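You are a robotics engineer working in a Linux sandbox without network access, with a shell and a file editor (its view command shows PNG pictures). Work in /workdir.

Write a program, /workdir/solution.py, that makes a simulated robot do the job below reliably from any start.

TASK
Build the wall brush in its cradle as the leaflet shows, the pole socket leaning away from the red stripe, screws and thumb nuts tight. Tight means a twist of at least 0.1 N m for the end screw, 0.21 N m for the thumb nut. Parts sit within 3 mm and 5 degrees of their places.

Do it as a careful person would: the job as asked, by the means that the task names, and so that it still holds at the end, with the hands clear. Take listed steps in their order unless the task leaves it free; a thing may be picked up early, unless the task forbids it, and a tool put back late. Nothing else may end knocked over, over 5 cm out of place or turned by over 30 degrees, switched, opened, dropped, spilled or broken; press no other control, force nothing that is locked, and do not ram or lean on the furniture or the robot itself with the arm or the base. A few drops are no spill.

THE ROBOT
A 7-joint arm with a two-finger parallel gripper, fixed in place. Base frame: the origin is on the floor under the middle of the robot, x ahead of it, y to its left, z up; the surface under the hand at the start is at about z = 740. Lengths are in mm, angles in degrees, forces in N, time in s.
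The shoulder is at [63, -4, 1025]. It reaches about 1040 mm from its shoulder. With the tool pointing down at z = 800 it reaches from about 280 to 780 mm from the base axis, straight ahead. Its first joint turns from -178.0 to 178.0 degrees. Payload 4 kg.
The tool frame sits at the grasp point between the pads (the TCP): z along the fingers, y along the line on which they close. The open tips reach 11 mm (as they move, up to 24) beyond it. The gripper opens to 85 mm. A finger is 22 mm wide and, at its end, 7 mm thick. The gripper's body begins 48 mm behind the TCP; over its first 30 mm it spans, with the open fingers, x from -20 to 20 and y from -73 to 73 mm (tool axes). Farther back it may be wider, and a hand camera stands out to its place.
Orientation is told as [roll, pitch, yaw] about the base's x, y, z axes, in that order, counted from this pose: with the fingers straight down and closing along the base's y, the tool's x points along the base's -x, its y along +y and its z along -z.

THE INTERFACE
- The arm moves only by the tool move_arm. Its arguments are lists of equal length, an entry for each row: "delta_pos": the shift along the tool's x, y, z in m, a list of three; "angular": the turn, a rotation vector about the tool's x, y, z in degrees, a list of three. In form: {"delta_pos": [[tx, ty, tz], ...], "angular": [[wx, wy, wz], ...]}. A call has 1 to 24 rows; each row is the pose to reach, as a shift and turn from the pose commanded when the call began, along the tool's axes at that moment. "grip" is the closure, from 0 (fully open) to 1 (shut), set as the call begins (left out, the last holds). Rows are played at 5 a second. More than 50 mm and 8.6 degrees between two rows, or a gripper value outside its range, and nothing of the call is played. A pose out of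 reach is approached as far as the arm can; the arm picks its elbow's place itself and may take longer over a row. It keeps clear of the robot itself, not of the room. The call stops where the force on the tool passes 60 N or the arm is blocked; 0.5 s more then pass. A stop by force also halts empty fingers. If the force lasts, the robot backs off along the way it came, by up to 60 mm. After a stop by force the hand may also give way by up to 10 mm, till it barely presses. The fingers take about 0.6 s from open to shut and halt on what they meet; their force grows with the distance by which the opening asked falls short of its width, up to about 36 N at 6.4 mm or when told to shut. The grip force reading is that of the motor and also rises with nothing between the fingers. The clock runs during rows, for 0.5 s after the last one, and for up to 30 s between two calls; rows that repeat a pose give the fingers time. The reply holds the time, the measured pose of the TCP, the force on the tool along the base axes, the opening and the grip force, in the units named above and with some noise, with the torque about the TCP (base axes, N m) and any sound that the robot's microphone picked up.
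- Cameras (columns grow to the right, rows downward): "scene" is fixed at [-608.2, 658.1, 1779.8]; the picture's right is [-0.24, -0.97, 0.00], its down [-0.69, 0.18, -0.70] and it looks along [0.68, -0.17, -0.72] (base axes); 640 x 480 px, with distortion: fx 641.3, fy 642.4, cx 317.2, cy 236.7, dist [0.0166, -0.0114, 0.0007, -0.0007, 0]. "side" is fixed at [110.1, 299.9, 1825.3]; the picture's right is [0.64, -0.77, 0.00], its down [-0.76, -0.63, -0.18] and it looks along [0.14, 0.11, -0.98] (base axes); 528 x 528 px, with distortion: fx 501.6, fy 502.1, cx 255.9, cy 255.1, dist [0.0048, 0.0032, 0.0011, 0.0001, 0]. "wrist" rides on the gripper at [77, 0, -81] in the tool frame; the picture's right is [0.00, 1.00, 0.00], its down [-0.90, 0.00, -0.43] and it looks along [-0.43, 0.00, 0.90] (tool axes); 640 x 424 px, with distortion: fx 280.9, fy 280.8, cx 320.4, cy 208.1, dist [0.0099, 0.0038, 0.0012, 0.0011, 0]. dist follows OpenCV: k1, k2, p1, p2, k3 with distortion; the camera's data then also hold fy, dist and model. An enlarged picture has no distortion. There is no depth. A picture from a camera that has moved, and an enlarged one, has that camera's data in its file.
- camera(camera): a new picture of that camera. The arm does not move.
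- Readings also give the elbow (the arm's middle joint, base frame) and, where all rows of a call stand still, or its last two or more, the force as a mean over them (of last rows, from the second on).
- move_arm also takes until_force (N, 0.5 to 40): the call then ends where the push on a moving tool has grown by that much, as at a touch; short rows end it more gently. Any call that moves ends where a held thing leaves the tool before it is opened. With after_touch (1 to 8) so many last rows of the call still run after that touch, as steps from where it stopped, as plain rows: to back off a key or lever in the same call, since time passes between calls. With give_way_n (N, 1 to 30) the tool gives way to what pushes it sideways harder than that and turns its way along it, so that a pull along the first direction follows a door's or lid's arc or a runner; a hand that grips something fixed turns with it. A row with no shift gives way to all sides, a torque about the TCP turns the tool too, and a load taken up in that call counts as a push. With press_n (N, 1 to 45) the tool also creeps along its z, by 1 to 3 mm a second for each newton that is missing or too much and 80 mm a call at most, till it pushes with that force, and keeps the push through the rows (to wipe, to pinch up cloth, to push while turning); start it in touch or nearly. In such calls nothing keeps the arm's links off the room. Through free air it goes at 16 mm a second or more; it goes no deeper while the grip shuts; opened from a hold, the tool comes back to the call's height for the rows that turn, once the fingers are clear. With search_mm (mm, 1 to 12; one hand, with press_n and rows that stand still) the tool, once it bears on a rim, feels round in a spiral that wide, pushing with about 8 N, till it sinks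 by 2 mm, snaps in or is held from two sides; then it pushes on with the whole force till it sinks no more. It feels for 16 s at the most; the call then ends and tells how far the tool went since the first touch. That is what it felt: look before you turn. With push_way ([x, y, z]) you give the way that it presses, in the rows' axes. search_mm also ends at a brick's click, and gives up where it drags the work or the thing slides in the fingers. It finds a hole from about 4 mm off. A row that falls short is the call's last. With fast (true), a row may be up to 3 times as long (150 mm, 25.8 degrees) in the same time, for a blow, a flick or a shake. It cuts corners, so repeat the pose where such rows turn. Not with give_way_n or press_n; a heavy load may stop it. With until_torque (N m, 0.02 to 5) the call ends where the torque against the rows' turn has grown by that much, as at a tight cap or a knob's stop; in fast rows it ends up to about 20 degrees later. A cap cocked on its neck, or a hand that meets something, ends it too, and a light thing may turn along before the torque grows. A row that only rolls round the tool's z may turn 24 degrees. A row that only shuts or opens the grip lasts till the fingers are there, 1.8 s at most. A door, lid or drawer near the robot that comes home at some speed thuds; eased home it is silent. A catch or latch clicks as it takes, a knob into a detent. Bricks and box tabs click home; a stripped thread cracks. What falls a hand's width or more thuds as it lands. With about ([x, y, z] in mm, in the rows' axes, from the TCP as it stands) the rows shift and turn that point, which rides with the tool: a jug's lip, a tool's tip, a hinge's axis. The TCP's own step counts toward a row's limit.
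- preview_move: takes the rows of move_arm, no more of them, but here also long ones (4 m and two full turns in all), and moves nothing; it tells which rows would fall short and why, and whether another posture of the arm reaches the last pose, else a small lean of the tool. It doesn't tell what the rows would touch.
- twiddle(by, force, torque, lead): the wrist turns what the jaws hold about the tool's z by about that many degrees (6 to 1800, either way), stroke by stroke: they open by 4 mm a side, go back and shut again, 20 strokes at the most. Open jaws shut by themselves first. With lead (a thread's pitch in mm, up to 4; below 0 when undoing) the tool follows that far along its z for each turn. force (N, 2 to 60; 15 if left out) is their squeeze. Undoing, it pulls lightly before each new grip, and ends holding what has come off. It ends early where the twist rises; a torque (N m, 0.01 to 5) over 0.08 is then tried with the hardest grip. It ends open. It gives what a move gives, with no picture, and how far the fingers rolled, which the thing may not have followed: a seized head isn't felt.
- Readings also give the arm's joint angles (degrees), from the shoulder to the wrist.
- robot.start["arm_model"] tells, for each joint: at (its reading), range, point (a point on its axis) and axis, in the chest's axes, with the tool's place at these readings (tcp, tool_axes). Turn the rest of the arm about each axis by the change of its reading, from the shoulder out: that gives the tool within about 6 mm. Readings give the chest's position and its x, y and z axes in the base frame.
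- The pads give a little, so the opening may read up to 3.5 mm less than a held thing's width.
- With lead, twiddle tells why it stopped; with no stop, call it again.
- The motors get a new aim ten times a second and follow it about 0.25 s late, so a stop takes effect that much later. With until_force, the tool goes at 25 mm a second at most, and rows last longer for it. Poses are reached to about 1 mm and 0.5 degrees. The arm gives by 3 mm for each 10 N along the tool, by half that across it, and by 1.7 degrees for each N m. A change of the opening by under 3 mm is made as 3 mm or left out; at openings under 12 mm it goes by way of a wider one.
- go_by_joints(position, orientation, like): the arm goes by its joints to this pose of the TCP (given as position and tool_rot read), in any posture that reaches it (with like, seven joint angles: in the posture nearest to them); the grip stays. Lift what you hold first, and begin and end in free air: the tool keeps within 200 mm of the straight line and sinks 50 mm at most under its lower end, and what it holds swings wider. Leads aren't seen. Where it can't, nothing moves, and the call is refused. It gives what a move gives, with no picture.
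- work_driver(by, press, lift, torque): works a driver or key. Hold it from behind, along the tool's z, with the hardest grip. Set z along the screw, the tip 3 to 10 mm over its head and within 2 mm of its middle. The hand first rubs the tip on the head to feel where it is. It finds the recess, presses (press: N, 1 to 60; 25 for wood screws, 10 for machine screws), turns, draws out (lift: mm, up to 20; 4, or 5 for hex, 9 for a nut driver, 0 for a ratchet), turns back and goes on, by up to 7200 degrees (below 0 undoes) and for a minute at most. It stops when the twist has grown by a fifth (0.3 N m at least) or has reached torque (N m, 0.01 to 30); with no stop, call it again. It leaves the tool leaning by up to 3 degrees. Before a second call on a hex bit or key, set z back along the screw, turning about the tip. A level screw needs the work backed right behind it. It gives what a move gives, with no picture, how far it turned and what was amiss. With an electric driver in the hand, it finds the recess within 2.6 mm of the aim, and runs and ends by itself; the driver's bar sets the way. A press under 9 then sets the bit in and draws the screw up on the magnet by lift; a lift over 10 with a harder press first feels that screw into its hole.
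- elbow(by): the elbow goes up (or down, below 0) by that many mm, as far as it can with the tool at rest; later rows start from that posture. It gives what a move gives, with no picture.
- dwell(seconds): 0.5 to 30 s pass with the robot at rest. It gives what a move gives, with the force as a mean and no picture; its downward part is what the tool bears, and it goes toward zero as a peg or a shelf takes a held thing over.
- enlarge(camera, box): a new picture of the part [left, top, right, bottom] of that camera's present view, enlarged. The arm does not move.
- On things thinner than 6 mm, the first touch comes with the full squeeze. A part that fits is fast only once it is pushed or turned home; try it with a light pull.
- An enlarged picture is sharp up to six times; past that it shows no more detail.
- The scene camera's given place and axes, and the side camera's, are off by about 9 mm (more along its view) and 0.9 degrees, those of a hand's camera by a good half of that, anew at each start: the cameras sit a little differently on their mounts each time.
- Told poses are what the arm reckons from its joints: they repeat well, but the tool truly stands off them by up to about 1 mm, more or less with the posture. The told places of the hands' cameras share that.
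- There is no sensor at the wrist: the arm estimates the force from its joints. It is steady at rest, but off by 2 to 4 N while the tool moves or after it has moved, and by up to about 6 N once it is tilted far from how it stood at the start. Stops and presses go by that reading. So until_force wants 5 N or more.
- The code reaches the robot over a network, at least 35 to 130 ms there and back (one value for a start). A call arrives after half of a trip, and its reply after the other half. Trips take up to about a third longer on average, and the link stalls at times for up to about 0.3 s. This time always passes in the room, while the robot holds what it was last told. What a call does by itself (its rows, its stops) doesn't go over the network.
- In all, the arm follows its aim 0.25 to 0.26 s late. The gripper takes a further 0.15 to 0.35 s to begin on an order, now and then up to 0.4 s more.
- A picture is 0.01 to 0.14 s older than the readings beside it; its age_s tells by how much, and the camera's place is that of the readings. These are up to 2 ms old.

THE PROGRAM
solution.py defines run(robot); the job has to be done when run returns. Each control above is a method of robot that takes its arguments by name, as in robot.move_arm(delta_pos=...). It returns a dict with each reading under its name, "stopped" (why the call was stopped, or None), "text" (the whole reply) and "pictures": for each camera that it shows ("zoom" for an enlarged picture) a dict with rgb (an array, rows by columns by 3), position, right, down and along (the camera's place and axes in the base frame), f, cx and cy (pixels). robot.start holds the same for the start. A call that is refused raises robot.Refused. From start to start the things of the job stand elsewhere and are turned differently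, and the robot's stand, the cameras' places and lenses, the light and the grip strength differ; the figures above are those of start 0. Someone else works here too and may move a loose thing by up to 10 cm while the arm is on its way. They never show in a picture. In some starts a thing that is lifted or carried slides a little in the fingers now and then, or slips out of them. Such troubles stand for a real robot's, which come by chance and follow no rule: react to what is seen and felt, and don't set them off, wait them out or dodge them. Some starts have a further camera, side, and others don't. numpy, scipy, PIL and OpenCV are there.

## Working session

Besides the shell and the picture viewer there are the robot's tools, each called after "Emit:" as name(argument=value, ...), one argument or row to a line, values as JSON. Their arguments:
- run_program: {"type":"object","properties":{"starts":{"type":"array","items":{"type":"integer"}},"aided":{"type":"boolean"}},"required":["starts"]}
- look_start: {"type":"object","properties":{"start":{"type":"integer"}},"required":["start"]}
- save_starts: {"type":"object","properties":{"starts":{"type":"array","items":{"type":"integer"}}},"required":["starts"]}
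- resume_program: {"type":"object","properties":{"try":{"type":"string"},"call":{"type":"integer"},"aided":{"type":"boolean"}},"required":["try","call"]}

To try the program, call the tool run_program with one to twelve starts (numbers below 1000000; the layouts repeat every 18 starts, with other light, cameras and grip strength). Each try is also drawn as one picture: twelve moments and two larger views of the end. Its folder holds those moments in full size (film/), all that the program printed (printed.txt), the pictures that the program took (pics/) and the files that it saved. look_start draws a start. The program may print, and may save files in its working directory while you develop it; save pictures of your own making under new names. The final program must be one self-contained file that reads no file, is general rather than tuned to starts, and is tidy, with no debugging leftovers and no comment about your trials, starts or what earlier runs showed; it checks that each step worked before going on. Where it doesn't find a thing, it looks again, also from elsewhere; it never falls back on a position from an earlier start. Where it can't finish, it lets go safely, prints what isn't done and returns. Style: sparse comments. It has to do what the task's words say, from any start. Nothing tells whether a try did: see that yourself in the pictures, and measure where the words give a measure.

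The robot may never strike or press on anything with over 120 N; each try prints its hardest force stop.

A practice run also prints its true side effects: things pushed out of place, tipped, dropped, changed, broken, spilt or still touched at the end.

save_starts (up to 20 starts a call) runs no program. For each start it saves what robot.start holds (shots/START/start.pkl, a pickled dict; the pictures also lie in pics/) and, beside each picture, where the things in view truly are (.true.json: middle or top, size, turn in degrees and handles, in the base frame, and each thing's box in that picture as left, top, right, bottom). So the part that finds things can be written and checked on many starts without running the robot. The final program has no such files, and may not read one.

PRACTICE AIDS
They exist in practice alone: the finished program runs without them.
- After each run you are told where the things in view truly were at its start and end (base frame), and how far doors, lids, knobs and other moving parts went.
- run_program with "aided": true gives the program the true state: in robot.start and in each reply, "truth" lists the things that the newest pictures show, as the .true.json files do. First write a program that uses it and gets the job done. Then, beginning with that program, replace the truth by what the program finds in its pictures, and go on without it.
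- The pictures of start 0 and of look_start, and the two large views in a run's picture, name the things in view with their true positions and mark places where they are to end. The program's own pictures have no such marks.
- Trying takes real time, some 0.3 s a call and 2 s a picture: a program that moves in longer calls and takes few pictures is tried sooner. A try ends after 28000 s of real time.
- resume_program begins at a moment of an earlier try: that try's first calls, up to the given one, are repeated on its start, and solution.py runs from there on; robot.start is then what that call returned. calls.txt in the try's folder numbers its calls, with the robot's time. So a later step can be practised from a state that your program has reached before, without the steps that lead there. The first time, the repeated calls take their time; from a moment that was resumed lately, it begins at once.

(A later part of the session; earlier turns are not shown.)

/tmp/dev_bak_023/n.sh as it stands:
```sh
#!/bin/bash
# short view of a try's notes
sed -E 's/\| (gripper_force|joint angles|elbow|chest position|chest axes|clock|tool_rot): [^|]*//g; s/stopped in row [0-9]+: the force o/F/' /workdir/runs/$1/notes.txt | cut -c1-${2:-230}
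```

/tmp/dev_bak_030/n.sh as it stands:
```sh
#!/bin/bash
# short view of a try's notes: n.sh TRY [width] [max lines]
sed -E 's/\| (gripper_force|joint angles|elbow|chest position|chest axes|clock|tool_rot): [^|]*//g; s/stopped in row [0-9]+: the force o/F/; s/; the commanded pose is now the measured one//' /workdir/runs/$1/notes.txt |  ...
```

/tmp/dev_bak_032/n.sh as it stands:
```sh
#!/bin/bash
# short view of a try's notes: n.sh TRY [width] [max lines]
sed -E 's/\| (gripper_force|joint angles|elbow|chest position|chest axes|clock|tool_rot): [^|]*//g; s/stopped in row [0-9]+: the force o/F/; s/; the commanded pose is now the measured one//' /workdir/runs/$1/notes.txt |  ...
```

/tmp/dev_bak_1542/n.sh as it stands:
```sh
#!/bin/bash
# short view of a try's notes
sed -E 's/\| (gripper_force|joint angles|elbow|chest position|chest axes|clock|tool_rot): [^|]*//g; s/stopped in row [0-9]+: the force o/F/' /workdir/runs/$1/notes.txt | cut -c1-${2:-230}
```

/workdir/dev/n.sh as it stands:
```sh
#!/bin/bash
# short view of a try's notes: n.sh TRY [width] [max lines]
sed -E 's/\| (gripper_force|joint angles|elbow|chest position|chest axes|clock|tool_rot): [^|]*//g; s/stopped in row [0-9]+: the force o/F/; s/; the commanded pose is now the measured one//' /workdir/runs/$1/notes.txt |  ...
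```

Emit:
run_program(
  starts=[64,65,68,58,71,59,63,67,72,56,62,70],
  aided=true,
)

```text
start 64: the program ran to its end; ended at 1714 s after 775 calls; force stops 0; side effects: none; picture: runs/032_start64/film.png
truly, at the start (base frame, mm): brush frame middle [337.0, 385.0, 758.0], turned -49.0 degrees; vinyl bristle block middle [225.0, 802.0, 764.0], turned -160.0 degrees; concrete bristle block middle [161.0, 685.0, 764.0], turned 130.0 degrees; grout bristle block middle [429.0, 527.0, 764.0], turned -56.0 degrees; concrete bristle block middle [335.0, 678.0, 764.0], turned -104.0 degrees; vinyl bristle block middle [227.0, 636.0, 764.0], turned -17.0 degrees; brush back middle [541.0, 547.0, 758.0], turned -36.0 degrees; pole socket middle [774.0, 415.0, 788.0], turned 105.0 degrees; end screw middle [447.0, 171.0, 744.0], turned -113.0 degrees; thumb nut middle [574.0, 99.0, 749.0], turned 61.0 degrees; end screw middle [390.0, 224.0, 744.0], turned -133.0 degrees; thumb nut middle [478.0, 218.0, 749.0], turned -63.0 degrees; frame rest middle [337.0, 385.0, 746.0], turned -49.0 degrees
truly, at the end (base frame, mm): brush frame middle [399.0, 471.0, 786.0], turned -45.0 degrees; vinyl bristle block middle [467.0, 403.0, 778.0], turned -45.0 degrees; concrete bristle block middle [432.0, 437.0, 778.0], turned 135.0 degrees; grout bristle block middle [399.0, 470.0, 778.0], turned 135.0 degrees; concrete bristle block middle [364.0, 504.0, 778.0], turned 135.0 degrees; vinyl bristle block middle [331.0, 538.0, 778.0], turned -45.0 degrees; brush back middle [399.0, 469.0, 810.0], turned -45.0 degrees; pole socket middle [410.0, 479.0, 855.0], turned -45.0 degrees; end screw middle [496.0, 375.0, 798.0], turned 106.0 degrees; thumb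 nut middle [437.0, 431.0, 824.0], turned -44.0 degrees; end screw middle [302.0, 566.0, 798.0], turned 114.0 degrees; thumb nut middle [361.0, 507.0, 824.0], turned -87.0 degrees; frame rest middle [337.0, 385.0, 746.0], turned -49.0 degrees; screw block middle [552.0, 269.0, 749.0], turned -45.0 degrees; cross screwdriver middle [644.0, 185.0, 841.0], turned 39.0 degrees; leaflet middle [577.0, 774.0, 873.0], turned -44.0 degrees
the white block at 96 mm: it slipped from the fingers
The brush is built.

start 65: the program ran to its end; ended at 2011 s after 794 calls; force stops 0; side effects: none; picture: runs/032_start65/film.png
truly, at the start (base frame, mm): brush frame middle [320.0, 432.0, 757.0], turned 106.0 degrees; vinyl bristle block middle [70.0, 493.0, 764.0], turned -58.0 degrees; concrete bristle block middle [114.0, 728.0, 764.0], turned 148.0 degrees; grout bristle block middle [-11.0, 654.0, 764.0], turned -86.0 degrees; concrete bristle block middle [259.0, 686.0, 764.0], turned 165.0 degrees; vinyl bristle block middle [52.0, 607.0, 764.0], turned 33.0 degrees; brush back middle [460.0, 523.0, 758.0], turned 135.0 degrees; pole socket middle [605.0, 322.0, 788.0], turned -45.0 degrees; end screw middle [577.0, 508.0, 744.0], turned -14.0 degrees; thumb nut middle [488.0, 339.0, 749.0], turned -35.0 degrees; end screw middle [652.0, 173.0, 744.0], turned -116.0 degrees; thumb nut middle [372.0, 214.0, 749.0], turned 70.0 degrees; frame rest middle [237.0, 378.0, 746.0], turned -45.0 degrees; screw block middle [481.0, 269.0, 749.0], turned -45.0 degrees
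truly, at the end (base frame, mm): brush frame middle [329.0, 470.0, 786.0], turned -45.0 degrees; vinyl bristle block middle [262.0, 539.0, 778.0], turned 134.0 degrees; concrete bristle block middle [362.0, 436.0, 778.0], turned -45.0 degrees; grout bristle block middle [329.0, 470.0, 778.0], turned 135.0 degrees; concrete bristle block middle [295.0, 504.0, 778.0], turned 134.0 degrees; vinyl bristle block middle [396.0, 402.0, 778.0], turned -46.0 degrees; brush back middle [328.0, 471.0, 810.0], turned -46.0 degrees; pole socket middle [339.0, 482.0, 855.0], turned -46.0 degrees; end screw middle [233.0, 567.0, 798.0], turned 157.0 degrees; thumb nut middle [290.0, 510.0, 824.0], turned -156.0 degrees; end screw middle [424.0, 374.0, 798.0], turned -64.0 degrees; thumb nut middle [366.0, 432.0, 824.0], turned -162.0 degrees; frame rest middle [237.0, 378.0, 746.0], turned -45.0 degrees; screw block middle [481.0, 269.0, 749.0], turned -45.0 degrees; leaflet middle [571.0, 744.0, 873.0], turned -38.0 degrees; cross screwdriver middle [555.0, 132.0, 841.0], turned 24.0 degrees
tightening the thumb nut at -54 mm: the thumb nut is not tight on the socket
The brush is built.

start 68: the program ran to its end; ended at 429 s after 251 calls; force stops 0; side effects: none; picture: runs/032_start68/film.png
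truly, at the start (base frame, mm): brush frame middle [344.0, 334.0, 756.0], turned -21.0 degrees; vinyl bristle block middle [63.0, 517.0, 764.0], turned -140.0 degrees; concrete bristle block middle [113.0, 476.0, 764.0], turned -51.0 degrees; grout bristle block middle [171.0, 674.0, 764.0], turned -73.0 degrees; concrete bristle block middle [233.0, 489.0, 764.0], turned -128.0 degrees; vinyl bristle block middle [255.0, 614.0, 764.0], turned -94.0 degrees; brush back middle [468.0, 475.0, 758.0], turned -36.0 degrees; pole socket middle [760.0, 268.0, 788.0], turned -64.0 degrees; end screw middle [606.0, 294.0, 744.0], turned -168.0 degrees; thumb nut middle [640.0, 231.0, 749.0], turned 38.0 degrees; end screw middle [422.0, 139.0, 744.0], turned -169.0 degrees; thumb nut middle [516.0, 35.0, 749.0], turned -173.0 degrees; frame rest middle [343.0, 272.0, 746.0], turned -45.0 degrees
truly, at the end (base frame, mm): brush frame middle [436.0, 364.0, 786.0], turned 135.0 degrees; vinyl bristle block middle [63.0, 517.0, 764.0], turned -140.0 degrees; concrete bristle block middle [113.0, 476.0, 764.0], turned -51.0 degrees; grout bristle block middle [436.0, 364.0, 778.0], turned 135.0 degrees; concrete bristle block middle [403.0, 398.0, 778.0], turned 135.0 degrees; vinyl bristle block middle [368.0, 432.0, 778.0], turned 135.0 degrees; brush back middle [468.0, 475.0, 758.0], turned -36.0 degrees; pole socket middle [760.0, 268.0, 788.0], turned -64.0 degrees; end screw middle [606.0, 294.0, 744.0], turned -168.0 degrees; thumb nut middle [640.0, 231.0, 749.0], turned 38.0 degrees; end screw middle [422.0, 139.0, 744.0], turned -169.0 degrees; thumb nut middle [516.0, 35.0, 749.0], turned -173.0 degrees
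the yellow block at 0 mm: it slipped from the fingers
the yellow block at 0 mm: no yellow block was found
the yellow block at 0 mm: no yellow block was found
the yellow block at 0 mm: no yellow block was found
the yellow block at 0 mm: no yellow block was found
the yellow block at 0 mm: no yellow block was found
Not done: the yellow block at 0 mm

start 58: the program ran to its end; ended at 1748 s after 757 calls; force stops 0; side effects: none; picture: runs/032_start58/film.png
truly, at the start (base frame, mm): brush frame middle [420.0, 307.0, 758.0], turned -33.0 degrees; vinyl bristle block middle [173.0, 561.0, 764.0], turned 37.0 degrees; concrete bristle block middle [63.0, 616.0, 764.0], turned -72.0 degrees; grout bristle block middle [265.0, 451.0, 764.0], turned 41.0 degrees; concrete bristle block middle [298.0, 724.0, 764.0], turned 109.0 degrees; vinyl bristle block middle [388.0, 639.0, 764.0], turned -22.0 degrees; brush back middle [601.0, 421.0, 758.0], turned -63.0 degrees; pole socket middle [828.0, 336.0, 788.0], turned -122.0 degrees; end screw middle [495.0, 120.0, 744.0], turned -157.0 degrees; thumb nut middle [324.0, 274.0, 749.0], turned 148.0 degrees; end screw middle [756.0, 207.0, 744.0], turned -82.0 degrees; thumb nut middle [403.0, 185.0, 749.0], turned -76.0 degrees; frame rest middle [378.0, 308.0, 746.0], turned -45.0 degrees
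truly, at the end (base frame, mm): brush frame middle [470.0, 400.0, 786.0], turned -45.0 degrees; vinyl bristle block middle [537.0, 331.0, 778.0], turned -45.0 degrees; concrete bristle block middle [503.0, 365.0, 778.0], turned -45.0 degrees; grout bristle block middle [470.0, 400.0, 778.0], turned -45.0 degrees; concrete bristle block middle [436.0, 434.0, 778.0], turned -45.0 degrees; vinyl bristle block middle [402.0, 468.0, 778.0], turned -45.0 degrees; brush back middle [470.0, 399.0, 810.0], turned 135.0 degrees; pole socket middle [481.0, 410.0, 855.0], turned -45.0 degrees; end screw middle [375.0, 496.0, 798.0], turned 118.0 degrees; thumb nut middle [432.0, 437.0, 824.0], turned 120.0 degrees; end screw middle [566.0, 303.0, 798.0], turned 111.0 degrees; thumb nut middle [508.0, 360.0, 824.0], turned 57.0 degrees; frame rest middle [378.0, 308.0, 746.0], turned -45.0 degrees; screw block middle [622.0, 198.0, 749.0], turned -45.0 degrees; leaflet middle [706.0, 627.0, 873.0], turned -55.0 degrees; cross screwdriver middle [658.0, 27.0, 841.0], turned 65.0 degrees
The brush is built.

start 71: the program ran to its end; ended at 1927 s after 881 calls; force stops 0; side effects: none; picture: runs/032_start71/film.png
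truly, at the start (base frame, mm): brush frame middle [319.0, 313.0, 758.0], turned 83.0 degrees; vinyl bristle block middle [389.0, 504.0, 764.0], turned 14.0 degrees; concrete bristle block middle [292.0, 554.0, 764.0], turned 68.0 degrees; grout bristle block middle [585.0, 607.0, 764.0], turned -78.0 degrees; concrete bristle block middle [463.0, 668.0, 764.0], turned -104.0 degrees; vinyl bristle block middle [500.0, 481.0, 764.0], turned -46.0 degrees; brush back middle [589.0, 383.0, 758.0], turned -95.0 degrees; pole socket middle [594.0, -43.0, 788.0], turned 123.0 degrees; end screw middle [299.0, -81.0, 744.0], turned 160.0 degrees; thumb nut middle [606.0, -177.0, 749.0], turned 130.0 degrees; end screw middle [379.0, -237.0, 744.0], turned -130.0 degrees; thumb nut middle [339.0, 16.0, 749.0], turned -8.0 degrees; cross screwdriver middle [427.0, -151.0, 841.0], turned 3.0 degrees; tool block middle [428.0, -151.0, 775.0], turned 3.0 degrees; screw block middle [430.0, -50.0, 749.0], turned -90.0 degrees
truly, at the end (base frame, mm): brush frame middle [465.0, 200.0, 786.0], turned 90.0 degrees; vinyl bristle block middle [464.0, 104.0, 778.0], turned -90.0 degrees; concrete bristle block middle [465.0, 248.0, 778.0], turned -90.0 degrees; grout bristle block middle [465.0, 200.0, 778.0], turned 90.0 degrees; concrete bristle block middle [464.0, 152.0, 778.0], turned 90.0 degrees; vinyl bristle block middle [465.0, 296.0, 778.0], turned -91.0 degrees; brush back middle [464.0, 199.0, 810.0], turned 90.0 degrees; pole socket middle [480.0, 199.0, 855.0], turned -90.0 degrees; end screw middle [464.0, 64.0, 798.0], turned 1.0 degrees; thumb nut middle [464.0, 145.0, 824.0], turned -115.0 degrees; end screw middle [466.0, 336.0, 798.0], turned 53.0 degrees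; thumb nut middle [465.0, 253.0, 824.0], turned 74.0 degrees; frame rest middle [329.0, 231.0, 746.0], turned -90.0 degrees; screw block middle [430.0, -50.0, 749.0], turned -90.0 degrees; cross screwdriver middle [427.0, -152.0, 841.0], turned 3.0 degrees; leaflet middle [792.0, 242.0, 873.0], turned -90.0 degrees
the yellow block at 0 mm: the fingers did not close on the yellow block
the thumb nut at -54 mm: it slipped from the fingers
The brush is built.

start 59: the program ran to its end; ended at 1923 s after 866 calls; force stops 0; side effects: none; picture: runs/032_start59/film.png
truly, at the start (base frame, mm): brush frame middle [325.0, 412.0, 757.0], turned 122.0 degrees; vinyl bristle block middle [68.0, 643.0, 764.0], turned 150.0 degrees; concrete bristle block middle [157.0, 553.0, 764.0], turned 117.0 degrees; grout bristle block middle [336.0, 664.0, 764.0], turned 52.0 degrees; concrete bristle block middle [524.0, 666.0, 764.0], turned 165.0 degrees; vinyl bristle block middle [246.0, 704.0, 764.0], turned -99.0 degrees; brush back middle [519.0, 573.0, 758.0], turned 135.0 degrees; pole socket middle [772.0, 427.0, 788.0], turned 179.0 degrees; end screw middle [521.0, 253.0, 744.0], turned -3.0 degrees; thumb nut middle [542.0, 173.0, 749.0], turned 71.0 degrees; end screw middle [436.0, 259.0, 744.0], turned 28.0 degrees; thumb nut middle [574.0, 228.0, 749.0], turned -37.0 degrees; frame rest middle [354.0, 387.0, 746.0], turned -32.0 degrees; screw block middle [622.0, 269.0, 749.0], turned -45.0 degrees; cross screwdriver middle [675.0, 146.0, 841.0], turned 67.0 degrees; tool block middle [675.0, 147.0, 775.0], turned 67.0 degrees
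truly, at the end (base frame, mm): brush frame middle [470.0, 470.0, 786.0], turned -45.0 degrees; vinyl bristle block middle [537.0, 403.0, 778.0], turned 135.0 degrees; concrete bristle block middle [503.0, 436.0, 778.0], turned -45.0 degrees; grout bristle block middle [469.0, 470.0, 778.0], turned -45.0 degrees; concrete bristle block middle [435.0, 504.0, 778.0], turned 135.0 degrees; vinyl bristle block middle [401.0, 538.0, 778.0], turned 135.0 degrees; brush back middle [469.0, 470.0, 810.0], turned -45.0 degrees; pole socket middle [479.0, 481.0, 855.0], turned -44.0 degrees; end screw middle [373.0, 566.0, 798.0], turned 96.0 degrees; thumb nut middle [507.0, 432.0, 824.0], turned -178.0 degrees; end screw middle [566.0, 375.0, 798.0], turned 76.0 degrees; thumb nut middle [430.0, 508.0, 824.0], turned -70.0 degrees; frame rest middle [354.0, 387.0, 746.0], turned -32.0 degrees; screw block middle [622.0, 269.0, 749.0], turned -45.0 degrees; cross screwdriver middle [675.0, 145.0, 841.0], turned 67.0 degrees; leaflet middle [649.0, 791.0, 873.0], turned -50.0 degrees
the black block at -48 mm: the black block did not go home
the black block at -48 mm: it slipped from the fingers
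The brush is built.

start 63: the program ran to its end; ended at 1792 s after 783 calls; force stops 0; side effects: none; picture: runs/032_start63/film.png
truly, at the start (base frame, mm): brush frame middle [368.0, 371.0, 756.0], turned 0.0 degrees; vinyl bristle block middle [219.0, 463.0, 764.0], turned 104.0 degrees; concrete bristle block middle [150.0, 504.0, 764.0], turned 57.0 degrees; grout bristle block middle [169.0, 761.0, 764.0], turned 159.0 degrees; concrete bristle block middle [289.0, 747.0, 764.0], turned -43.0 degrees; vinyl bristle block middle [134.0, 620.0, 764.0], turned 35.0 degrees; brush back middle [450.0, 591.0, 758.0], turned 130.0 degrees; pole socket middle [779.0, 317.0, 788.0], turned 14.0 degrees; end screw middle [665.0, 285.0, 744.0], turned -116.0 degrees; thumb nut middle [511.0, 181.0, 749.0], turned 108.0 degrees; end screw middle [537.0, 147.0, 744.0], turned 34.0 degrees; thumb nut middle [483.0, 255.0, 749.0], turned 131.0 degrees; cross screwdriver middle [706.0, 104.0, 841.0], turned 33.0 degrees; tool block middle [708.0, 104.0, 775.0], turned 33.0 degrees; screw block middle [587.0, 233.0, 749.0], turned -45.0 degrees; frame rest middle [343.0, 343.0, 746.0], turned -45.0 degrees
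truly, at the end (base frame, mm): brush frame middle [435.0, 434.0, 786.0], turned 135.0 degrees; vinyl bristle block middle [368.0, 502.0, 778.0], turned -45.0 degrees; concrete bristle block middle [401.0, 469.0, 778.0], turned 135.0 degrees; grout bristle block middle [435.0, 434.0, 778.0], turned 135.0 degrees; concrete bristle block middle [468.0, 400.0, 778.0], turned -45.0 degrees; vinyl bristle block middle [502.0, 366.0, 778.0], turned -45.0 degrees; brush back middle [435.0, 433.0, 810.0], turned -45.0 degrees; pole socket middle [445.0, 444.0, 855.0], turned -45.0 degrees; end screw middle [340.0, 531.0, 798.0], turned 103.0 degrees; thumb nut middle [473.0, 394.0, 824.0], turned -136.0 degrees; end screw middle [531.0, 338.0, 798.0], turned -119.0 degrees; thumb nut middle [397.0, 471.0, 824.0], turned 12.0 degrees; frame rest middle [343.0, 343.0, 746.0], turned -45.0 degrees; screw block middle [587.0, 233.0, 749.0], turned -45.0 degrees; leaflet middle [647.0, 656.0, 873.0], turned -55.0 degrees; cross screwdriver middle [707.0, 103.0, 841.0], turned 33.0 degrees
The brush is built.

start 67: the program ran to its end; ended at 1744 s after 784 calls; force stops 0; side effects: none; picture: runs/032_start67/film.png
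truly, at the start (base frame, mm): brush frame middle [386.0, 250.0, 758.0], turned -40.0 degrees; vinyl bristle block middle [237.0, 386.0, 764.0], turned -108.0 degrees; concrete bristle block middle [136.0, 536.0, 764.0], turned 42.0 degrees; grout bristle block middle [477.0, 651.0, 764.0], turned 90.0 degrees; concrete bristle block middle [296.0, 606.0, 764.0], turned 38.0 degrees; vinyl bristle block middle [411.0, 584.0, 764.0], turned 75.0 degrees; brush back middle [566.0, 408.0, 758.0], turned -54.0 degrees; pole socket middle [770.0, 105.0, 788.0], turned -157.0 degrees; end screw middle [517.0, 89.0, 744.0], turned -85.0 degrees; thumb nut middle [746.0, 236.0, 749.0], turned 179.0 degrees; end screw middle [663.0, 31.0, 744.0], turned -130.0 degrees; thumb nut middle [363.0, 156.0, 749.0], turned 147.0 degrees; frame rest middle [386.0, 250.0, 746.0], turned -40.0 degrees
truly, at the end (base frame, mm): brush frame middle [469.0, 329.0, 786.0], turned -45.0 degrees; vinyl bristle block middle [401.0, 396.0, 778.0], turned 135.0 degrees; concrete bristle block middle [503.0, 295.0, 778.0], turned -45.0 degrees; grout bristle block middle [469.0, 329.0, 778.0], turned -45.0 degrees; concrete bristle block middle [435.0, 363.0, 778.0], turned -45.0 degrees; vinyl bristle block middle [537.0, 261.0, 778.0], turned 135.0 degrees; brush back middle [469.0, 327.0, 810.0], turned 135.0 degrees; pole socket middle [480.0, 337.0, 855.0], turned -45.0 degrees; end screw middle [373.0, 425.0, 798.0], turned 86.0 degrees; thumb nut middle [508.0, 289.0, 824.0], turned -73.0 degrees; end screw middle [566.0, 233.0, 798.0], turned -146.0 degrees; thumb nut middle [431.0, 366.0, 824.0], turned 107.0 degrees; frame rest middle [386.0, 250.0, 746.0], turned -40.0 degrees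; screw block middle [622.0, 127.0, 749.0], turned -45.0 degrees; leaflet middle [758.0, 509.0, 873.0], turned -45.0 degrees; cross screwdriver middle [676.0, -55.0, 841.0], turned 53.0 degrees
The brush is built.

start 72: the program ran to its end; ended at 1730 s after 778 calls; force stops 0; side effects: none; picture: runs/032_start72/film.png
truly, at the start (base frame, mm): brush frame middle [269.0, 416.0, 756.0], turned -97.0 degrees; vinyl bristle block middle [109.0, 766.0, 764.0], turned -71.0 degrees; concrete bristle block middle [152.0, 620.0, 764.0], turned 30.0 degrees; grout bristle block middle [74.0, 546.0, 764.0], turned -140.0 degrees; concrete bristle block middle [70.0, 640.0, 764.0], turned -22.0 degrees; vinyl bristle block middle [269.0, 762.0, 764.0], turned -131.0 degrees; brush back middle [448.0, 543.0, 758.0], turned -29.0 degrees; pole socket middle [657.0, 241.0, 788.0], turned 66.0 degrees; end screw middle [378.0, 308.0, 744.0], turned 86.0 degrees; thumb nut middle [424.0, 222.0, 749.0], turned -158.0 degrees; end screw middle [504.0, 199.0, 744.0], turned -138.0 degrees; thumb nut middle [402.0, 162.0, 749.0], turned 50.0 degrees; cross screwdriver middle [556.0, 122.0, 841.0], turned 51.0 degrees; screw block middle [481.0, 269.0, 749.0], turned -45.0 degrees; tool block middle [557.0, 123.0, 775.0], turned 51.0 degrees; frame rest middle [237.0, 378.0, 746.0], turned -45.0 degrees
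truly, at the end (base frame, mm): brush frame middle [329.0, 470.0, 786.0], turned -45.0 degrees; vinyl bristle block middle [396.0, 402.0, 778.0], turned -45.0 degrees; concrete bristle block middle [295.0, 504.0, 778.0], turned -45.0 degrees; grout bristle block middle [329.0, 470.0, 778.0], turned 135.0 degrees; concrete bristle block middle [362.0, 436.0, 778.0], turned -45.0 degrees; vinyl bristle block middle [261.0, 538.0, 778.0], turned 134.0 degrees; brush back middle [329.0, 470.0, 810.0], turned -46.0 degrees; pole socket middle [340.0, 480.0, 855.0], turned -46.0 degrees; end screw middle [233.0, 567.0, 798.0], turned 62.0 degrees; thumb nut middle [291.0, 508.0, 824.0], turned -5.0 degrees; end screw middle [424.0, 373.0, 798.0], turned 45.0 degrees; thumb nut middle [366.0, 431.0, 824.0], turned -179.0 degrees; frame rest middle [237.0, 378.0, 746.0], turned -45.0 degrees; screw block middle [481.0, 269.0, 749.0], turned -45.0 degrees; leaflet middle [512.0, 756.0, 873.0], turned -48.0 degrees; cross screwdriver middle [555.0, 123.0, 841.0], turned 51.0 degrees
the screw at -136 mm: it slipped from the fingers
The brush is built.

start 56: the program ran to its end; ended at 410 s after 221 calls; force stops 0; side effects: wb vinyl is still touched; picture: runs/032_start56/film.png
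truly, at the start (base frame, mm): brush frame middle [375.0, 327.0, 758.0], turned -46.0 degrees; vinyl bristle block middle [187.0, 451.0, 764.0], turned 76.0 degrees; concrete bristle block middle [219.0, 528.0, 764.0], turned 63.0 degrees; grout bristle block middle [180.0, 625.0, 764.0], turned -88.0 degrees; concrete bristle block middle [304.0, 591.0, 764.0], turned 63.0 degrees; vinyl bristle block middle [384.0, 652.0, 764.0], turned 101.0 degrees; brush back middle [541.0, 507.0, 758.0], turned -42.0 degrees; pole socket middle [785.0, 342.0, 788.0], turned 68.0 degrees; end screw middle [654.0, 501.0, 744.0], turned 77.0 degrees; thumb nut middle [344.0, 253.0, 749.0], turned -137.0 degrees; end screw middle [487.0, 148.0, 744.0], turned 41.0 degrees; thumb nut middle [540.0, 194.0, 749.0], turned 126.0 degrees; frame rest middle [375.0, 327.0, 746.0], turned -46.0 degrees
truly, at the end (base frame, mm): brush frame middle [470.0, 401.0, 786.0], turned -45.0 degrees; vinyl bristle block middle [398.0, 473.0, 826.0], turned -45.0 degrees; concrete bristle block middle [219.0, 528.0, 764.0], turned 63.0 degrees; grout bristle block middle [180.0, 625.0, 764.0], turned -88.0 degrees; concrete bristle block middle [304.0, 591.0, 764.0], turned 63.0 degrees; vinyl bristle block middle [402.0, 469.0, 778.0], turned -45.0 degrees; brush back middle [541.0, 507.0, 758.0], turned -42.0 degrees; pole socket middle [785.0, 342.0, 788.0], turned 68.0 degrees; end screw middle [654.0, 501.0, 744.0], turned 77.0 degrees; thumb nut middle [344.0, 253.0, 749.0], turned -137.0 degrees; end screw middle [487.0, 148.0, 744.0], turned 41.0 degrees; thumb nut middle [540.0, 194.0, 749.0], turned 126.0 degrees; frame rest middle [375.0, 327.0, 746.0], turned -46.0 degrees; leaflet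 middle [640.0, 701.0, 873.0], turned -46.0 degrees; screw block middle [622.0, 198.0, 749.0], turned -45.0 degrees
the white block at -96 mm: it slipped from the fingers
the white block at -96 mm: the bristles missed the window
the white block at -96 mm: the bristles missed the window
the white block at -96 mm: the bristles missed the window
the white block at -96 mm: the bristles missed the window
the white block at -96 mm: the bristles missed the window
Not done: the white block at -96 mm

start 62: the program ran to its end; ended at 569 s after 320 calls; force stops 0; side effects: none; picture: runs/032_start62/film.png
truly, at the start (base frame, mm): brush frame middle [259.0, 294.0, 754.0], turned -45.0 degrees; vinyl bristle block middle [288.0, 668.0, 764.0], turned -117.0 degrees; concrete bristle block middle [125.0, 539.0, 764.0], turned 174.0 degrees; grout bristle block middle [175.0, 478.0, 764.0], turned -11.0 degrees; concrete bristle block middle [212.0, 715.0, 764.0], turned 171.0 degrees; vinyl bristle block middle [24.0, 632.0, 764.0], turned 99.0 degrees; brush back middle [435.0, 526.0, 758.0], turned -47.0 degrees; pole socket middle [595.0, 306.0, 788.0], turned 126.0 degrees; end screw middle [440.0, 606.0, 744.0], turned -103.0 degrees; thumb nut middle [489.0, 165.0, 749.0], turned -14.0 degrees; end screw middle [491.0, 39.0, 744.0], turned -167.0 degrees; thumb nut middle [289.0, 412.0, 749.0], turned 137.0 degrees; frame rest middle [272.0, 343.0, 746.0], turned -45.0 degrees; screw block middle [516.0, 233.0, 749.0], turned -45.0 degrees; cross screwdriver middle [613.0, 80.0, 841.0], turned 18.0 degrees
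truly, at the end (base frame, mm): brush frame middle [365.0, 435.0, 786.0], turned -45.0 degrees; vinyl bristle block middle [297.0, 503.0, 778.0], turned 135.0 degrees; concrete bristle block middle [331.0, 469.0, 778.0], turned 135.0 degrees; grout bristle block middle [366.0, 435.0, 778.0], turned -45.0 degrees; concrete bristle block middle [399.0, 401.0, 778.0], turned 135.0 degrees; vinyl bristle block middle [24.0, 632.0, 764.0], turned 99.0 degrees; brush back middle [435.0, 526.0, 758.0], turned -47.0 degrees; pole socket middle [595.0, 306.0, 788.0], turned 126.0 degrees; end screw middle [440.0, 606.0, 744.0], turned -103.0 degrees; thumb nut middle [489.0, 165.0, 749.0], turned -14.0 degrees; end screw middle [491.0, 39.0, 744.0], turned -167.0 degrees; thumb nut middle [289.0, 412.0, 749.0], turned 137.0 degrees; cross screwdriver middle [613.0, 80.0, 841.0], turned 18.0 degrees; tool block middle [614.0, 80.0, 775.0], turned 18.0 degrees
the black block at 48 mm: it slipped from the fingers
the black block at 48 mm: the black block cannot be reached
the black block at 48 mm: no black block was found
the black block at 48 mm: no black block was found
the black block at 48 mm: no black block was found
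the black block at 48 mm: no black block was found
Not done: the black block at 48 mm

start 70: the program ran to its end; ended at 1736 s after 768 calls; force stops 0; side effects: none; picture: runs/032_start70/film.png
truly, at the start (base frame, mm): brush frame middle [250.0, 385.0, 758.0], turned 125.0 degrees; vinyl bristle block middle [62.0, 592.0, 764.0], turned 56.0 degrees; concrete bristle block middle [-9.0, 749.0, 764.0], turned 137.0 degrees; grout bristle block middle [101.0, 532.0, 764.0], turned -146.0 degrees; concrete bristle block middle [264.0, 707.0, 764.0], turned -166.0 degrees; vinyl bristle block middle [198.0, 815.0, 764.0], turned -58.0 degrees; brush back middle [475.0, 552.0, 758.0], turned 133.0 degrees; pole socket middle [614.0, 322.0, 788.0], turned -46.0 degrees; end screw middle [434.0, 180.0, 744.0], turned -175.0 degrees; thumb nut middle [606.0, 230.0, 749.0], turned -54.0 degrees; end screw middle [339.0, 207.0, 744.0], turned -111.0 degrees; thumb nut middle [638.0, 445.0, 749.0], turned -40.0 degrees; cross screwdriver middle [580.0, 134.0, 841.0], turned 44.0 degrees; screw block middle [481.0, 269.0, 749.0], turned -45.0 degrees; tool block middle [581.0, 135.0, 775.0], turned 44.0 degrees; frame rest middle [237.0, 378.0, 746.0], turned -45.0 degrees
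truly, at the end (base frame, mm): brush frame middle [329.0, 470.0, 786.0], turned -45.0 degrees; vinyl bristle block middle [262.0, 538.0, 778.0], turned -45.0 degrees; concrete bristle block middle [362.0, 436.0, 778.0], turned 135.0 degrees; grout bristle block middle [329.0, 470.0, 778.0], turned 135.0 degrees; concrete bristle block middle [295.0, 504.0, 778.0], turned 135.0 degrees; vinyl bristle block middle [396.0, 401.0, 778.0], turned 135.0 degrees; brush back middle [329.0, 469.0, 810.0], turned -45.0 degrees; pole socket middle [340.0, 480.0, 855.0], turned -45.0 degrees; end screw middle [425.0, 373.0, 798.0], turned 130.0 degrees; thumb nut middle [367.0, 430.0, 824.0], turned 29.0 degrees; end screw middle [233.0, 567.0, 798.0], turned 127.0 degrees; thumb nut middle [291.0, 507.0, 824.0], turned 110.0 degrees; frame rest middle [237.0, 378.0, 746.0], turned -45.0 degrees; screw block middle [481.0, 269.0, 749.0], turned -45.0 degrees; leaflet middle [581.0, 737.0, 873.0], turned -50.0 degrees; cross screwdriver middle [579.0, 134.0, 841.0], turned 44.0 degrees
tightening the thumb nut at 54 mm: the thumb nut is not tight on the socket
The brush is built.
```

```bash
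cd /workdir; for s in 68 56 62; do echo == $s; n=$(grep -n TROUBLE runs/032_start$s/notes.txt | head -1 | cut -d: -f1); dev/n.sh 032_start$s 200 | sed -n "$((n-7)),$((n+8))p"; c=$(grep TROUBLE runs/032_start$s/notes.txt | head -1 | cut -d' ' -f1); awk -v c=$c '$1>=c-4 && $1<=c+1' runs/032_start$s/moves.txt | cut -c1-300; done
```

```text
== 68
107 remeasure black block 0.86 [-0.   0.4 -0.  -0.  -0.   0.1] [true [-0.2  0.   0. ] y0 t0]
107 == done the black block at -48 mm 174.80 17
107 plan yellow block (0, 16, array([ 0. ,  0. , 62.4,  0. ,  0. ,  0. ]))
113 sight yellow block 1.00 [ 1.   0.5  0.  -0.  -0.   0.3] [true [-1.4 -0.2 -0. ] y0 t0]
118 pick yellow block 36.00 24.60 [-0.7  0.9  1.8] [-0.3 -0.5 -0.6  0.2 -0.2  0. ]
120 hold yellow block 1.00 [ 0.2  0.1  0.1  0.1 -0.2 -0.1] 1.00 [ 0.4  0.3  0.   0.4 -0.4 -0. ] [true [-1.8  0.5 -0.2] y0 t0]
123 stopped stopped in row 14: the held thing left the tool
123 TROUBLE the yellow block at 0 mm it slipped from the fingers 
127 recognise []
130 recognise []
130 == done recovery 219.00 18
147 chart tool block [0.65, 0.26, 0.23, 0.21] 
147 chart back [0.9, 0.64, 0.63, 0.54] [true [-1.1  0.9  0.5] y1 t0]
147 chart socket [0.8, 0.46, 0.44, 0.24] [true [-1.4  2.5  0.3] y-0 t0]
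147 chart yellow block [0.12] [true [-224.4  297.6   14. ] y-73 t0]
147 chart fallen yellow block []
119 move_arm 4 [ -0.  -0. -14.] [0. 0. 0.] -> [172.7, 674.7, 816.1] [-0.2, -0.2, 106.9] F[0.6, 1.1, -1.7] M[-0.4, 0.08, -0.05] w36.0 q[86.2, 64.6, 19.1, 41.2, -17.6, 75.8, -146.5] 
121 move_arm 14 [106.8 -46.7 -93. ] [ -0.1   0.  -59.3] -> [248.3, 585.4, 909.9] [-0.1, -0.3, 166.0] F[-1.1, 2.1, -1.5] M[-0.66, -0.13, 0.06] w36.0 q[75.2, 47.9, 7.7, 58.4, -6.2, 74.0, -82.4] 
122 move_arm 14 [132.5  95.1   0.2] [ -0.2   0.2 -83.3] -> [353.9, 461.4, 909.0] [0.0, 0.1, -110.4] F[-1.0, 2.0, -1.0] M[-0.6, -0.29, 0.0] w36.0 q[50.2, 39.6, -13.0, 76.4, 9.1, 65.0, 5.5] 
123 move_arm 14 [-63.2 112.   30. ] [  0.2  -0.1 -65. ] -> [437.1, 363.2, 878.9] [0.0, -0.1, -45.7] F[0.2, 1.8, 1.2] M[-0.45, -0.06, -0.12] w25.2 q[27.3, 41.5, -28.9, 83.8, 21.7, 60.4, 73.4] stopped in row 14: the held thing left the tool; the commanded pose is now the measured one
124 move_arm 5 [0. 0. 0.] [0. 0. 0.] -> [437.0, 363.2, 878.7] [0.0, -0.1, -45.7] F[0.4, 1.6, 1.4] M[-0.4, -0.04, -0.13] w40.4 q[27.3, 41.5, -28.9, 83.8, 21.8, 60.3, 73.3] 
== 56
57 == done the frame 91.50 14
57 plan white block (4, 16, array([ -1.6,   0. ,  63.1,  -6.3,   0. , 179.9]))
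60 sight white block 1.00 [ 0.2 -2.   0.   0.  -0.   0.1] [true [-0.2  0.8 -0. ] y0 t0]
64 pick white block 36.00 36.70 [-1.5  2.9  1.4] [-0.3 -0.4 -0.5 -0.2 -0.1  0.3]
66 hold white block 1.00 [ 0.1 -0.4 -0.1  0.1  0.1  0.3] 1.00 [ 0.  -0.2 -0.2  0.3  0.1  0.2] [true [ 0.   0.2 -0.3] y0 t0]
70 hold white block 0.98 [ 2.7 -0.4 -2.8 -0.1 -1.4  0. ] 1.00 [ 1.1 -0.1 -4.4  0.  -0.7 -0.1] [true [-0.1  1.6 -2.2] y-0 t1]
71 remeasure frame 0.99 [-0.4 -0.6  0.   0.   0.   0.1] [true [0.7 0.6 0. ] y-0 t0]
77 TROUBLE the white block at -96 mm it slipped from the fingers 
81 recognise [(0.62, 0, array([225., 358.])), (0.4, 1, array([192., 352.])), (0.36, 2, array([219., 354.])), (0.31, 0, array([241., 342.]))]
83 recognise [(0.39, 2, array([204., 324.])), (0.32, 1, array([201., 349.])), (0.32, 0, array([201., 351.])), (0.18, 3, array([207., 342.]))]
86 recognise [(0.49, 0, array([580., 596.])), (0.49, 0, array([542., 635.])), (0.25, 0, array([569., 611.])), (0.24, 0, array([524., 633.]))]
86 == done recovery 136.90 16
86 plan white block (0, 16, array([  0. ,   0. ,  62.4,   0. ,   0. , 180. ]))
91 sight white block 0.98 [ 0.4 -1.1  0.   0.  -0.  -0. ] [true [ 0.2  0.7 -0. ] y-0 t0]
94 pick white block 36.00 36.70 [ 0.8  3.1 -0.8] [ 0.1  0.5 -0.4 -0.1 -0.2 -0.3]
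96 hold white block 0.90 [-0.1 -0.3  0.2  0.2  0.1 -0. ] 0.90 [-0.1 -0.   0.2  0.6  0.1 -0.1] [true [-0.8  0.5  0. ] y0 t0]
73 move_arm 9 [-0.4  0.2 22.7] [-0.3  0.3 -0.2] -> [400.3, 469.4, 839.6] [0.2, 2.4, 134.7] F[1.1, 2.0, 2.8] M[-0.23, 0.2, -0.08] w36.0 q[64.5, 48.4, 18.3, 73.0, -12.8, 61.3, -91.1] 
74 move_arm 3 [-1.1  0.4  3.9] [ 0.2  0.2 -0.2] -> [398.6, 469.4, 836.0] [-0.3, 2.8, 135.2] F[-1.7, 2.5, 1.2] M[-0.23, -0.43, -0.09] w36.0 q[65.1, 48.2, 18.4, 74.1, -12.5, 59.8, -91.1] 
75 move_arm 3 [ 0.2 -0.6  0.3] [-0.2 -0.1  0.2] -> [399.8, 470.3, 835.8] [0.2, 2.4, 135.2] F[0.8, 2.2, 1.2] M[-0.33, 0.23, -0.08] w36.0 q[64.5, 48.7, 18.1, 73.1, -12.8, 60.8, -90.8] 
76 move_arm 3 [0.1 0.5 0.1] [0.1 0.1 0.2] -> [399.1, 470.0, 835.9] [0.1, 2.8, 134.8] F[-0.9, 3.0, 0.1] M[-0.5, -0.26, -0.1] w36.0 q[65.0, 48.6, 18.4, 73.4, -12.6, 60.5, -91.5] 
77 move_arm 14 [-0.5 -0.1 18.7] [ 0.1 -0.2 -0.1] -> [394.0, 463.7, 832.7] [0.4, 2.3, 134.8] F[-14.1, -15.4, 17.7] M[-0.26, 0.1, -0.11] w4.9 q[64.7, 48.1, 18.0, 75.1, -12.9, 59.6, -90.9] stopped in row 13: the force on the tool changed by as much as was asked; the commanded pose now lies on the row's
78 move_arm 5 [0. 0. 0.] [0. 0. 0.] -> [394.3, 464.7, 832.6] [0.5, 2.3, 134.9] F[-0.7, 1.1, -0.4] M[-0.18, -0.17, -0.02] w40.0 q[64.7, 48.2, 18.0, 74.9, -12.9, 59.8, -90.9] 
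== 62
152 lower black block F [ 0.  -0.2  3. ] [-0.4  0.8  0.4  0.1  0.3  0.2]
154 plan black block (0, 16, array([ 0. ,  0. , 62.4,  0. ,  0. ,  0. ]))
160 sight black block 0.72 [-0.2  1.5  0.  -0.  -0.   0.3] [true [-0.5 -0.5 -0. ] y-0 t0]
163 pick black block 36.00 37.60 [1.8 1.3 0.3] [ 0.7  0.1 -0.  -0.1  0.3  0. ]
165 hold black block 0.98 [-1.2  0.1  1.  -0.1 -0.  -0.1] 0.95 [-2.6  0.   1.9 -0.2  0.7 -0. ] [true [ 0.7  0.4 -1. ] y-0 t0]
169 hold black block 0.82 [-1.6 -0.5 -1.2  0.   0.8  0. ] 0.91 [-7.7 -0.7  3.4  0.8  4.3  0.7] [true [ 1.8 -0.6 -2.3] y-0 t0]
170 remeasure frame 0.61 [-0.  -0.1 -0.   0.   0.   0. ] [true [-0.4  0.5  0. ] y0 t0]
172 TROUBLE the black block at 48 mm it slipped from the fingers 
176 recognise [(0.49, 0, array([248., 402.])), (0.42, 0, array([224., 289.])), (0.41, 1, array([336., 313.])), (0.39, 2, array([242., 401.]))]
178 recognise [(0.49, 0, array([245., 404.])), (0.43, 2, array([331., 312.])), (0.4, 0, array([284., 365.])), (0.39, 2, array([239., 402.]))]
178 == done recovery 299.20 21
194 chart tool block [0.82, 0.29, 0.28, 0.17] 
194 chart back [0.9, 0.64, 0.62, 0.56] [true [1.3 0.3 0.5] y0 t0]
194 chart socket [0.88, 0.49, 0.48, 0.28] [true [1.3 0.8 0.3] y0 t0]
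194 chart white block [0.86, 0.37, 0.31, 0.31] [true [0.3 1.4 0. ] y0 t0]
194 chart frame rest [0.76, 0.37, 0.37, 0.34] 
168 move_arm 2 [-0.4 -0.7 13. ] [-0.1  0.1  0. ] -> [399.7, 399.4, 864.9] [0.3, 0.5, -44.9] F[0.5, 0.1, 0.8] M[-0.19, 0.22, -0.02] w36.0 q[42.7, 39.5, -11.0, 85.5, 8.0, 55.4, 79.4] 
171 move_arm 3 [-0.3  0.8  6.3] [ 0.2 -1.   0.1] -> [400.5, 400.6, 859.3] [-0.1, -0.4, -44.9] F[1.3, -0.2, 0.4] M[-0.16, 0.34, -0.03] w36.0 q[43.5, 40.3, -10.5, 85.0, 8.6, 55.7, 78.6] 
172 move_arm 9 [-0.3 -0.5 23.7] [-0.2 -0.1  0.1] -> [397.3, 396.6, 839.4] [-0.6, -0.6, -45.0] F[-6.8, -5.6, 11.1] M[-0.69, 0.55, -0.14] w9.6 q[43.7, 41.8, -10.3, 86.5, 9.2, 53.2, 78.0] stopped in row 9: the force on the tool changed by as much as was asked; the commanded pose now lies on the row's l
173 move_arm 5 [0. 0. 0.] [0. 0. 0.] -> [396.8, 396.4, 839.7] [-0.7, -0.6, -44.9] F[-1.4, 0.6, 1.0] M[-0.22, -0.15, -0.17] w40.0 q[43.7, 41.7, -10.3, 86.6, 9.3, 53.3, 78.0] 
```

```bash
cd /workdir; for s in 64 65 71 59 72 70; do for n in $(grep -n TROUBLE runs/032_start$s/notes.txt | cut -d: -f1); do echo == $s; dev/n.sh 032_start$s 210 2000 | sed -n "$((n-4)),$((n+5))p"; done; done
```

```text
== 64
161 sight white block 1.00 [ 0.1 -0.2  0.  -0.  -0.  -0.1] [true [-0.2  0.8 -0. ] y-0 t0]
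165 pick white block 46.00 40.80 [ 0.4 -0.3  1.2] [-0.  -0.2 -0.9 -0.  -0.4  0.3]
167 hold white block 1.00 [-0.   0.2  0.1 -0.   0.   0.3] 0.98 [-0.   0.2  0.  -0.1 -0.   0.3] [true [-0.1  0.2  0.5] y-0 t0]
168 stopped stopped in row 7: the held thing left the tool
168 TROUBLE the white block at 96 mm it slipped from the fingers 
171 recognise [(0.81, 1, array([222., 704.])), (0.74, 0, array([218., 704.])), (0.67, 3, array([221., 707.])), (0.62, 2, array([224., 706.]))]
173 recognise [(0.79, 1, array([222., 704.])), (0.59, 2, array([218., 702.])), (0.51, 0, array([221., 706.])), (0.41, 3, array([221., 704.]))]
173 == done recovery 261.20 20
173 plan fallen white block (20, 16, array([ -0. , -26.4,  30.9,  31.3,  31.3, -86. ]))
177 sight fallen white block 0.98 [-0.1  0.3 -0.   1.   0.  -0. ] [true [-0.8 -0.  -0.4] y1 t81]
== 65
636 twiddle {'by': 75.0, 'force': 15, 'torque': 0.32, 'lead': 1.25} clock: 1269.4 | position: [289.5, 510.0, 845.2] | contact_force: [-1.5, 2.5, -0.5] | mean force: [-1.48, 2.5, -0.43] | moment: [-0.31, -0.18, 
644 twiddle {'by': 75.0, 'force': 15, 'torque': 0.32, 'lead': 1.25} clock: 1327.6 | position: [288.3, 511.1, 844.7] | contact_force: [-1.4, 0.5, 0.4] | mean force: [-1.28, -0.17, 0.1] | moment: [-0.06, -0.16, 0
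646 twiddle {'by': 75.0, 'force': 15, 'torque': 0.32, 'lead': 1.25} clock: 1345.3 | position: [289.6, 509.6, 845.0] | contact_force: [-1.4, 0.2, 1.3] | mean force: [-1.32, 0.23, 1.22] | moment: [-0.03, -0.14, 0
651 nut 0.71 [ 0.1  0.8  2.8 -0.  -0.   0. ] [true [ 1.7 -0.6 -2.3] y-0 t0]
651 TROUBLE tightening the thumb nut at -54 mm the thumb nut is not tight on the socket 
652 == done recovery 1358.30 35
672 twiddle {'by': 75.0, 'force': 15, 'torque': 0.32, 'lead': 1.25} clock: 1457.1 | position: [287.8, 510.2, 845.4] | contact_force: [0.5, 0.8, -2.1] | mean force: [0.38, 0.7, -1.44] | moment: [-0.18, 0.01, 0.1
674 twiddle {'by': 75.0, 'force': 15, 'torque': 0.32, 'lead': 1.25} clock: 1470.7 | position: [289.0, 510.3, 846.0] | contact_force: [-0.6, 0.4, -0.2] | mean force: [-0.6, 0.38, -0.28] | moment: [0.0, 0.02, -0.
679 nut 0.69 [ 0.2  0.   1.2 -0.  -0.   0. ] [true [ 1.2 -0.1 -1.6] y0 t0]
679 == done tightening the thumb nut at -54 mm 1480.40 35
== 71
112 == done the black block at -48 mm 174.80 14
112 plan yellow block (28, 16, array([10.7,  0. , 64.9,  0. , 28. ,  0. ]))
118 sight yellow block 0.90 [-0.1 -0.2 -0.   0.  -0.   0. ] [true [-0.3  0.   0. ] y0 t0]
121 pick yellow block 0.00 24.00 [-2.4 -1.3  2.3] [-0.3 -0.4 -0.   0.  -0.3 -0. ]
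122 TROUBLE the yellow block at 0 mm the fingers did not close on the yellow block 
125 recognise [(1.03, 0, array([519., 574.])), (0.79, 3, array([511., 572.])), (0.7, 1, array([517., 574.])), (0.58, 2, array([515., 570.]))]
127 recognise [(1.02, 0, array([518., 573.])), (0.74, 3, array([513., 581.])), (0.69, 1, array([517., 575.])), (0.64, 2, array([518., 574.]))]
127 == done recovery 204.50 17
127 plan yellow block (8, 16, array([ -3.2,   0. ,  63.7, -12.6,   0. , 179.6]))
129 sight yellow block 0.97 [ 0.  -0.  -0.  -0.  -0.  -0.1] [true [-0.2 -0.4  0. ] y0 t0]
== 71
653 pick thumb nut 27.60 28.50 [-2.3 -0.8  0.8] [ 0.  -0.2  0.5  0.2  0.   0.2]
655 hold thumb nut 0.93 [-0.   0.2  0.3 -0.1  0.1  0. ] 0.95 [ 0.4  0.7  0.9  0.3  0.1 -0. ] [true [ 0.6 -0.2  0.3] y0 t0]
657 stopped stopped in row 1: the held thing left the tool
657 sound heard: thud
657 TROUBLE the thumb nut at -54 mm it slipped from the fingers 
660 recognise [(0.76, 1, array([405., 111.])), (0.58, 1, array([243.,  15.])), (0.41, 2, array([404., 117.])), (0.41, 0, array([244.,  88.]))]
662 recognise [(0.64, 1, array([404., 111.])), (0.38, 2, array([398., 112.])), (0.35, 0, array([399., 113.]))]
662 == done recovery 1125.80 55
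662 plan fallen thumb nut None
665 sight fallen thumb nut 0.53 [-0.3  0.   0.   0.6  0.  -2.4] [true [ 0.1 -0.1  0.1] y0 t90]
== 59
135 hold black block 0.65 [ 1.   0.8  1.5  0.1 -1.6  0.8] 0.79 [ 5.2  1.6 -0.9  2.  -4.4  1.6] [true [ 0.3 -3.6 -4.2] y-1 t1]
146 lower black block F [0.2 1.6 1.2] [-1.2 -0.2  4.8 -0.1 -0.3  0.1]
147 feel clock: 253.5 | position: [436.3, 506.9, 819.7] | joints allow a turn about the tool's z of: [290.0, -110.0] | the tool went since the first touch: [-0.4, 3.9, -0.1] 
149 hold black block 0.46 [-0.8  0.1 -0.8  0.3  1.   0. ] 0.62 [ 10.7   8.4   5.    9.9 -13.    4.5] [true [ 0.6 -3.8 -3.2] y-0 t1]
149 TROUBLE the black block at -48 mm the black block did not go home 
152 hold black block 0.78 [-0.3 -0.4 -0.9 -0.   0.8 -0.1] 0.81 [ 0.2 -0.9 -1.4 -0.4  0.6 -0.4] [true [ 2.3 -1.5 -2.4] y0 t0]
154 lower black block F [0.7 0.5 1.2] [ 0.1 -0.3  2.9  0.1 -0.1 -0.3]
156 == done recovery 268.00 21
156 plan black block (0, 16, array([ 0. ,  0. , 62.4,  0. ,  0. ,  0. ]))
159 sight black block 0.76 [ 2.9 -0.4  0.   0.  -0.   0. ] [true [ 0.1 -2.1 -0. ] y-0 t0]
== 59
164 pick black block 35.90 38.00 [0.4 1.2 0.2] [-0.6 -0.5  0.3 -0.  -0.3 -0.1]
166 hold black block 0.78 [-0.6  0.6  0.8 -0.  -0.3 -0.3] 0.75 [-2.   1.   1.9  0.3  0.4 -0.1] [true [ 1.1 -0.8 -0.8] y0 t1]
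167 stopped stopped in row 9: the held thing left the tool
167 sound heard: thud
167 TROUBLE the black block at -48 mm it slipped from the fingers 
170 recognise [(0.94, 0, array([304., 522.])), (0.72, 3, array([310., 516.])), (0.68, 1, array([302., 514.])), (0.61, 2, array([303., 522.]))]
172 recognise [(0.99, 0, array([304., 522.])), (0.85, 3, array([298., 521.])), (0.66, 1, array([305., 524.])), (0.61, 2, array([307., 521.]))]
172 == done recovery 289.80 24
172 plan black block (0, 16, array([ 0. ,  0. , 62.4,  0. ,  0. ,  0. ]))
177 sight black block 0.99 [ 0.1  0.8 -0.   0.  -0.   0.1] [true [-0.1 -0.4  0. ] y-1 t0]
== 72
214 pick screw 10.40 26.70 [ 1.   2.8 -0.3] [ 0.6 -0.1  0.3 -0.3  0.1  0.3]
216 outline 0.73 [-0.4 -0.5  0.2  0.   1.2  1.5] [true [-0.1 -0.1 -2.1] y-119 t82]
217 stopped stopped in row 14: the held thing left the tool
217 sound heard: thud
217 TROUBLE the screw at -136 mm it slipped from the fingers 
220 recognise [(0.43, 1, array([330., 346.])), (0.31, 0, array([333., 358.])), (0.25, 1, array([281., 292.])), (0.25, 0, array([209., 424.]))]
222 recognise [(0.62, 1, array([330., 346.])), (-0.12, 0, array([331., 356.]))]
222 == done recovery 347.20 25
222 plan screw (45, 16, array([ 12.4,  -0. ,  26.1,  12.6,  -0. , 179.6]))
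227 sight screw 0.83 [-0.2  0.3  0.   0.   0.   0.2] [true [-0.5 -0.1 -1.3] y99 t82]
== 70
686 == done the thumb nut at 54 mm 1357.10 46
745 twiddle {'by': 75.0, 'force': 15, 'torque': 0.32, 'lead': 1.25} clock: 1654.1 | position: [365.8, 431.0, 845.7] | contact_force: [2.8, 0.3, -1.3] | mean force: [2.9, 0.32, -1.36] | moment: [-0.07, 0.48, -0.
747 twiddle {'by': 75.0, 'force': 15, 'torque': 0.32, 'lead': 1.25} clock: 1668.0 | position: [366.2, 431.2, 845.7] | contact_force: [1.9, -1.0, -3.1] | mean force: [2.29, -0.97, -3.04] | moment: [0.06, 0.23, -
752 nut 0.83 [-0.1 -0.1  2.6  0.  -0.   0. ] [true [ 0.9 -0.6 -2.3] y0 t0]
752 TROUBLE tightening the thumb nut at 54 mm the thumb nut is not tight on the socket 
753 == done recovery 1688.80 47
759 twiddle {'by': 75.0, 'force': 15, 'torque': 0.32, 'lead': 1.25} clock: 1708.8 | position: [365.2, 431.6, 848.1] | contact_force: [1.9, -0.1, -0.3] | mean force: [1.86, -0.31, -0.32] | moment: [-0.05, 0.41, 
761 twiddle {'by': 75.0, 'force': 15, 'torque': 0.32, 'lead': 1.25} clock: 1722.9 | position: [366.0, 430.6, 847.9] | contact_force: [1.4, -0.8, -2.0] | mean force: [1.36, -0.75, -1.91] | moment: [0.01, 0.33, 0
766 nut 0.83 [ 0.1  0.1 -0.5  0.  -0.  -0. ] [true [ 1.  -0.8 -1.7] y0 t0]
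766 == done tightening the thumb nut at 54 mm 1732.80 47
```

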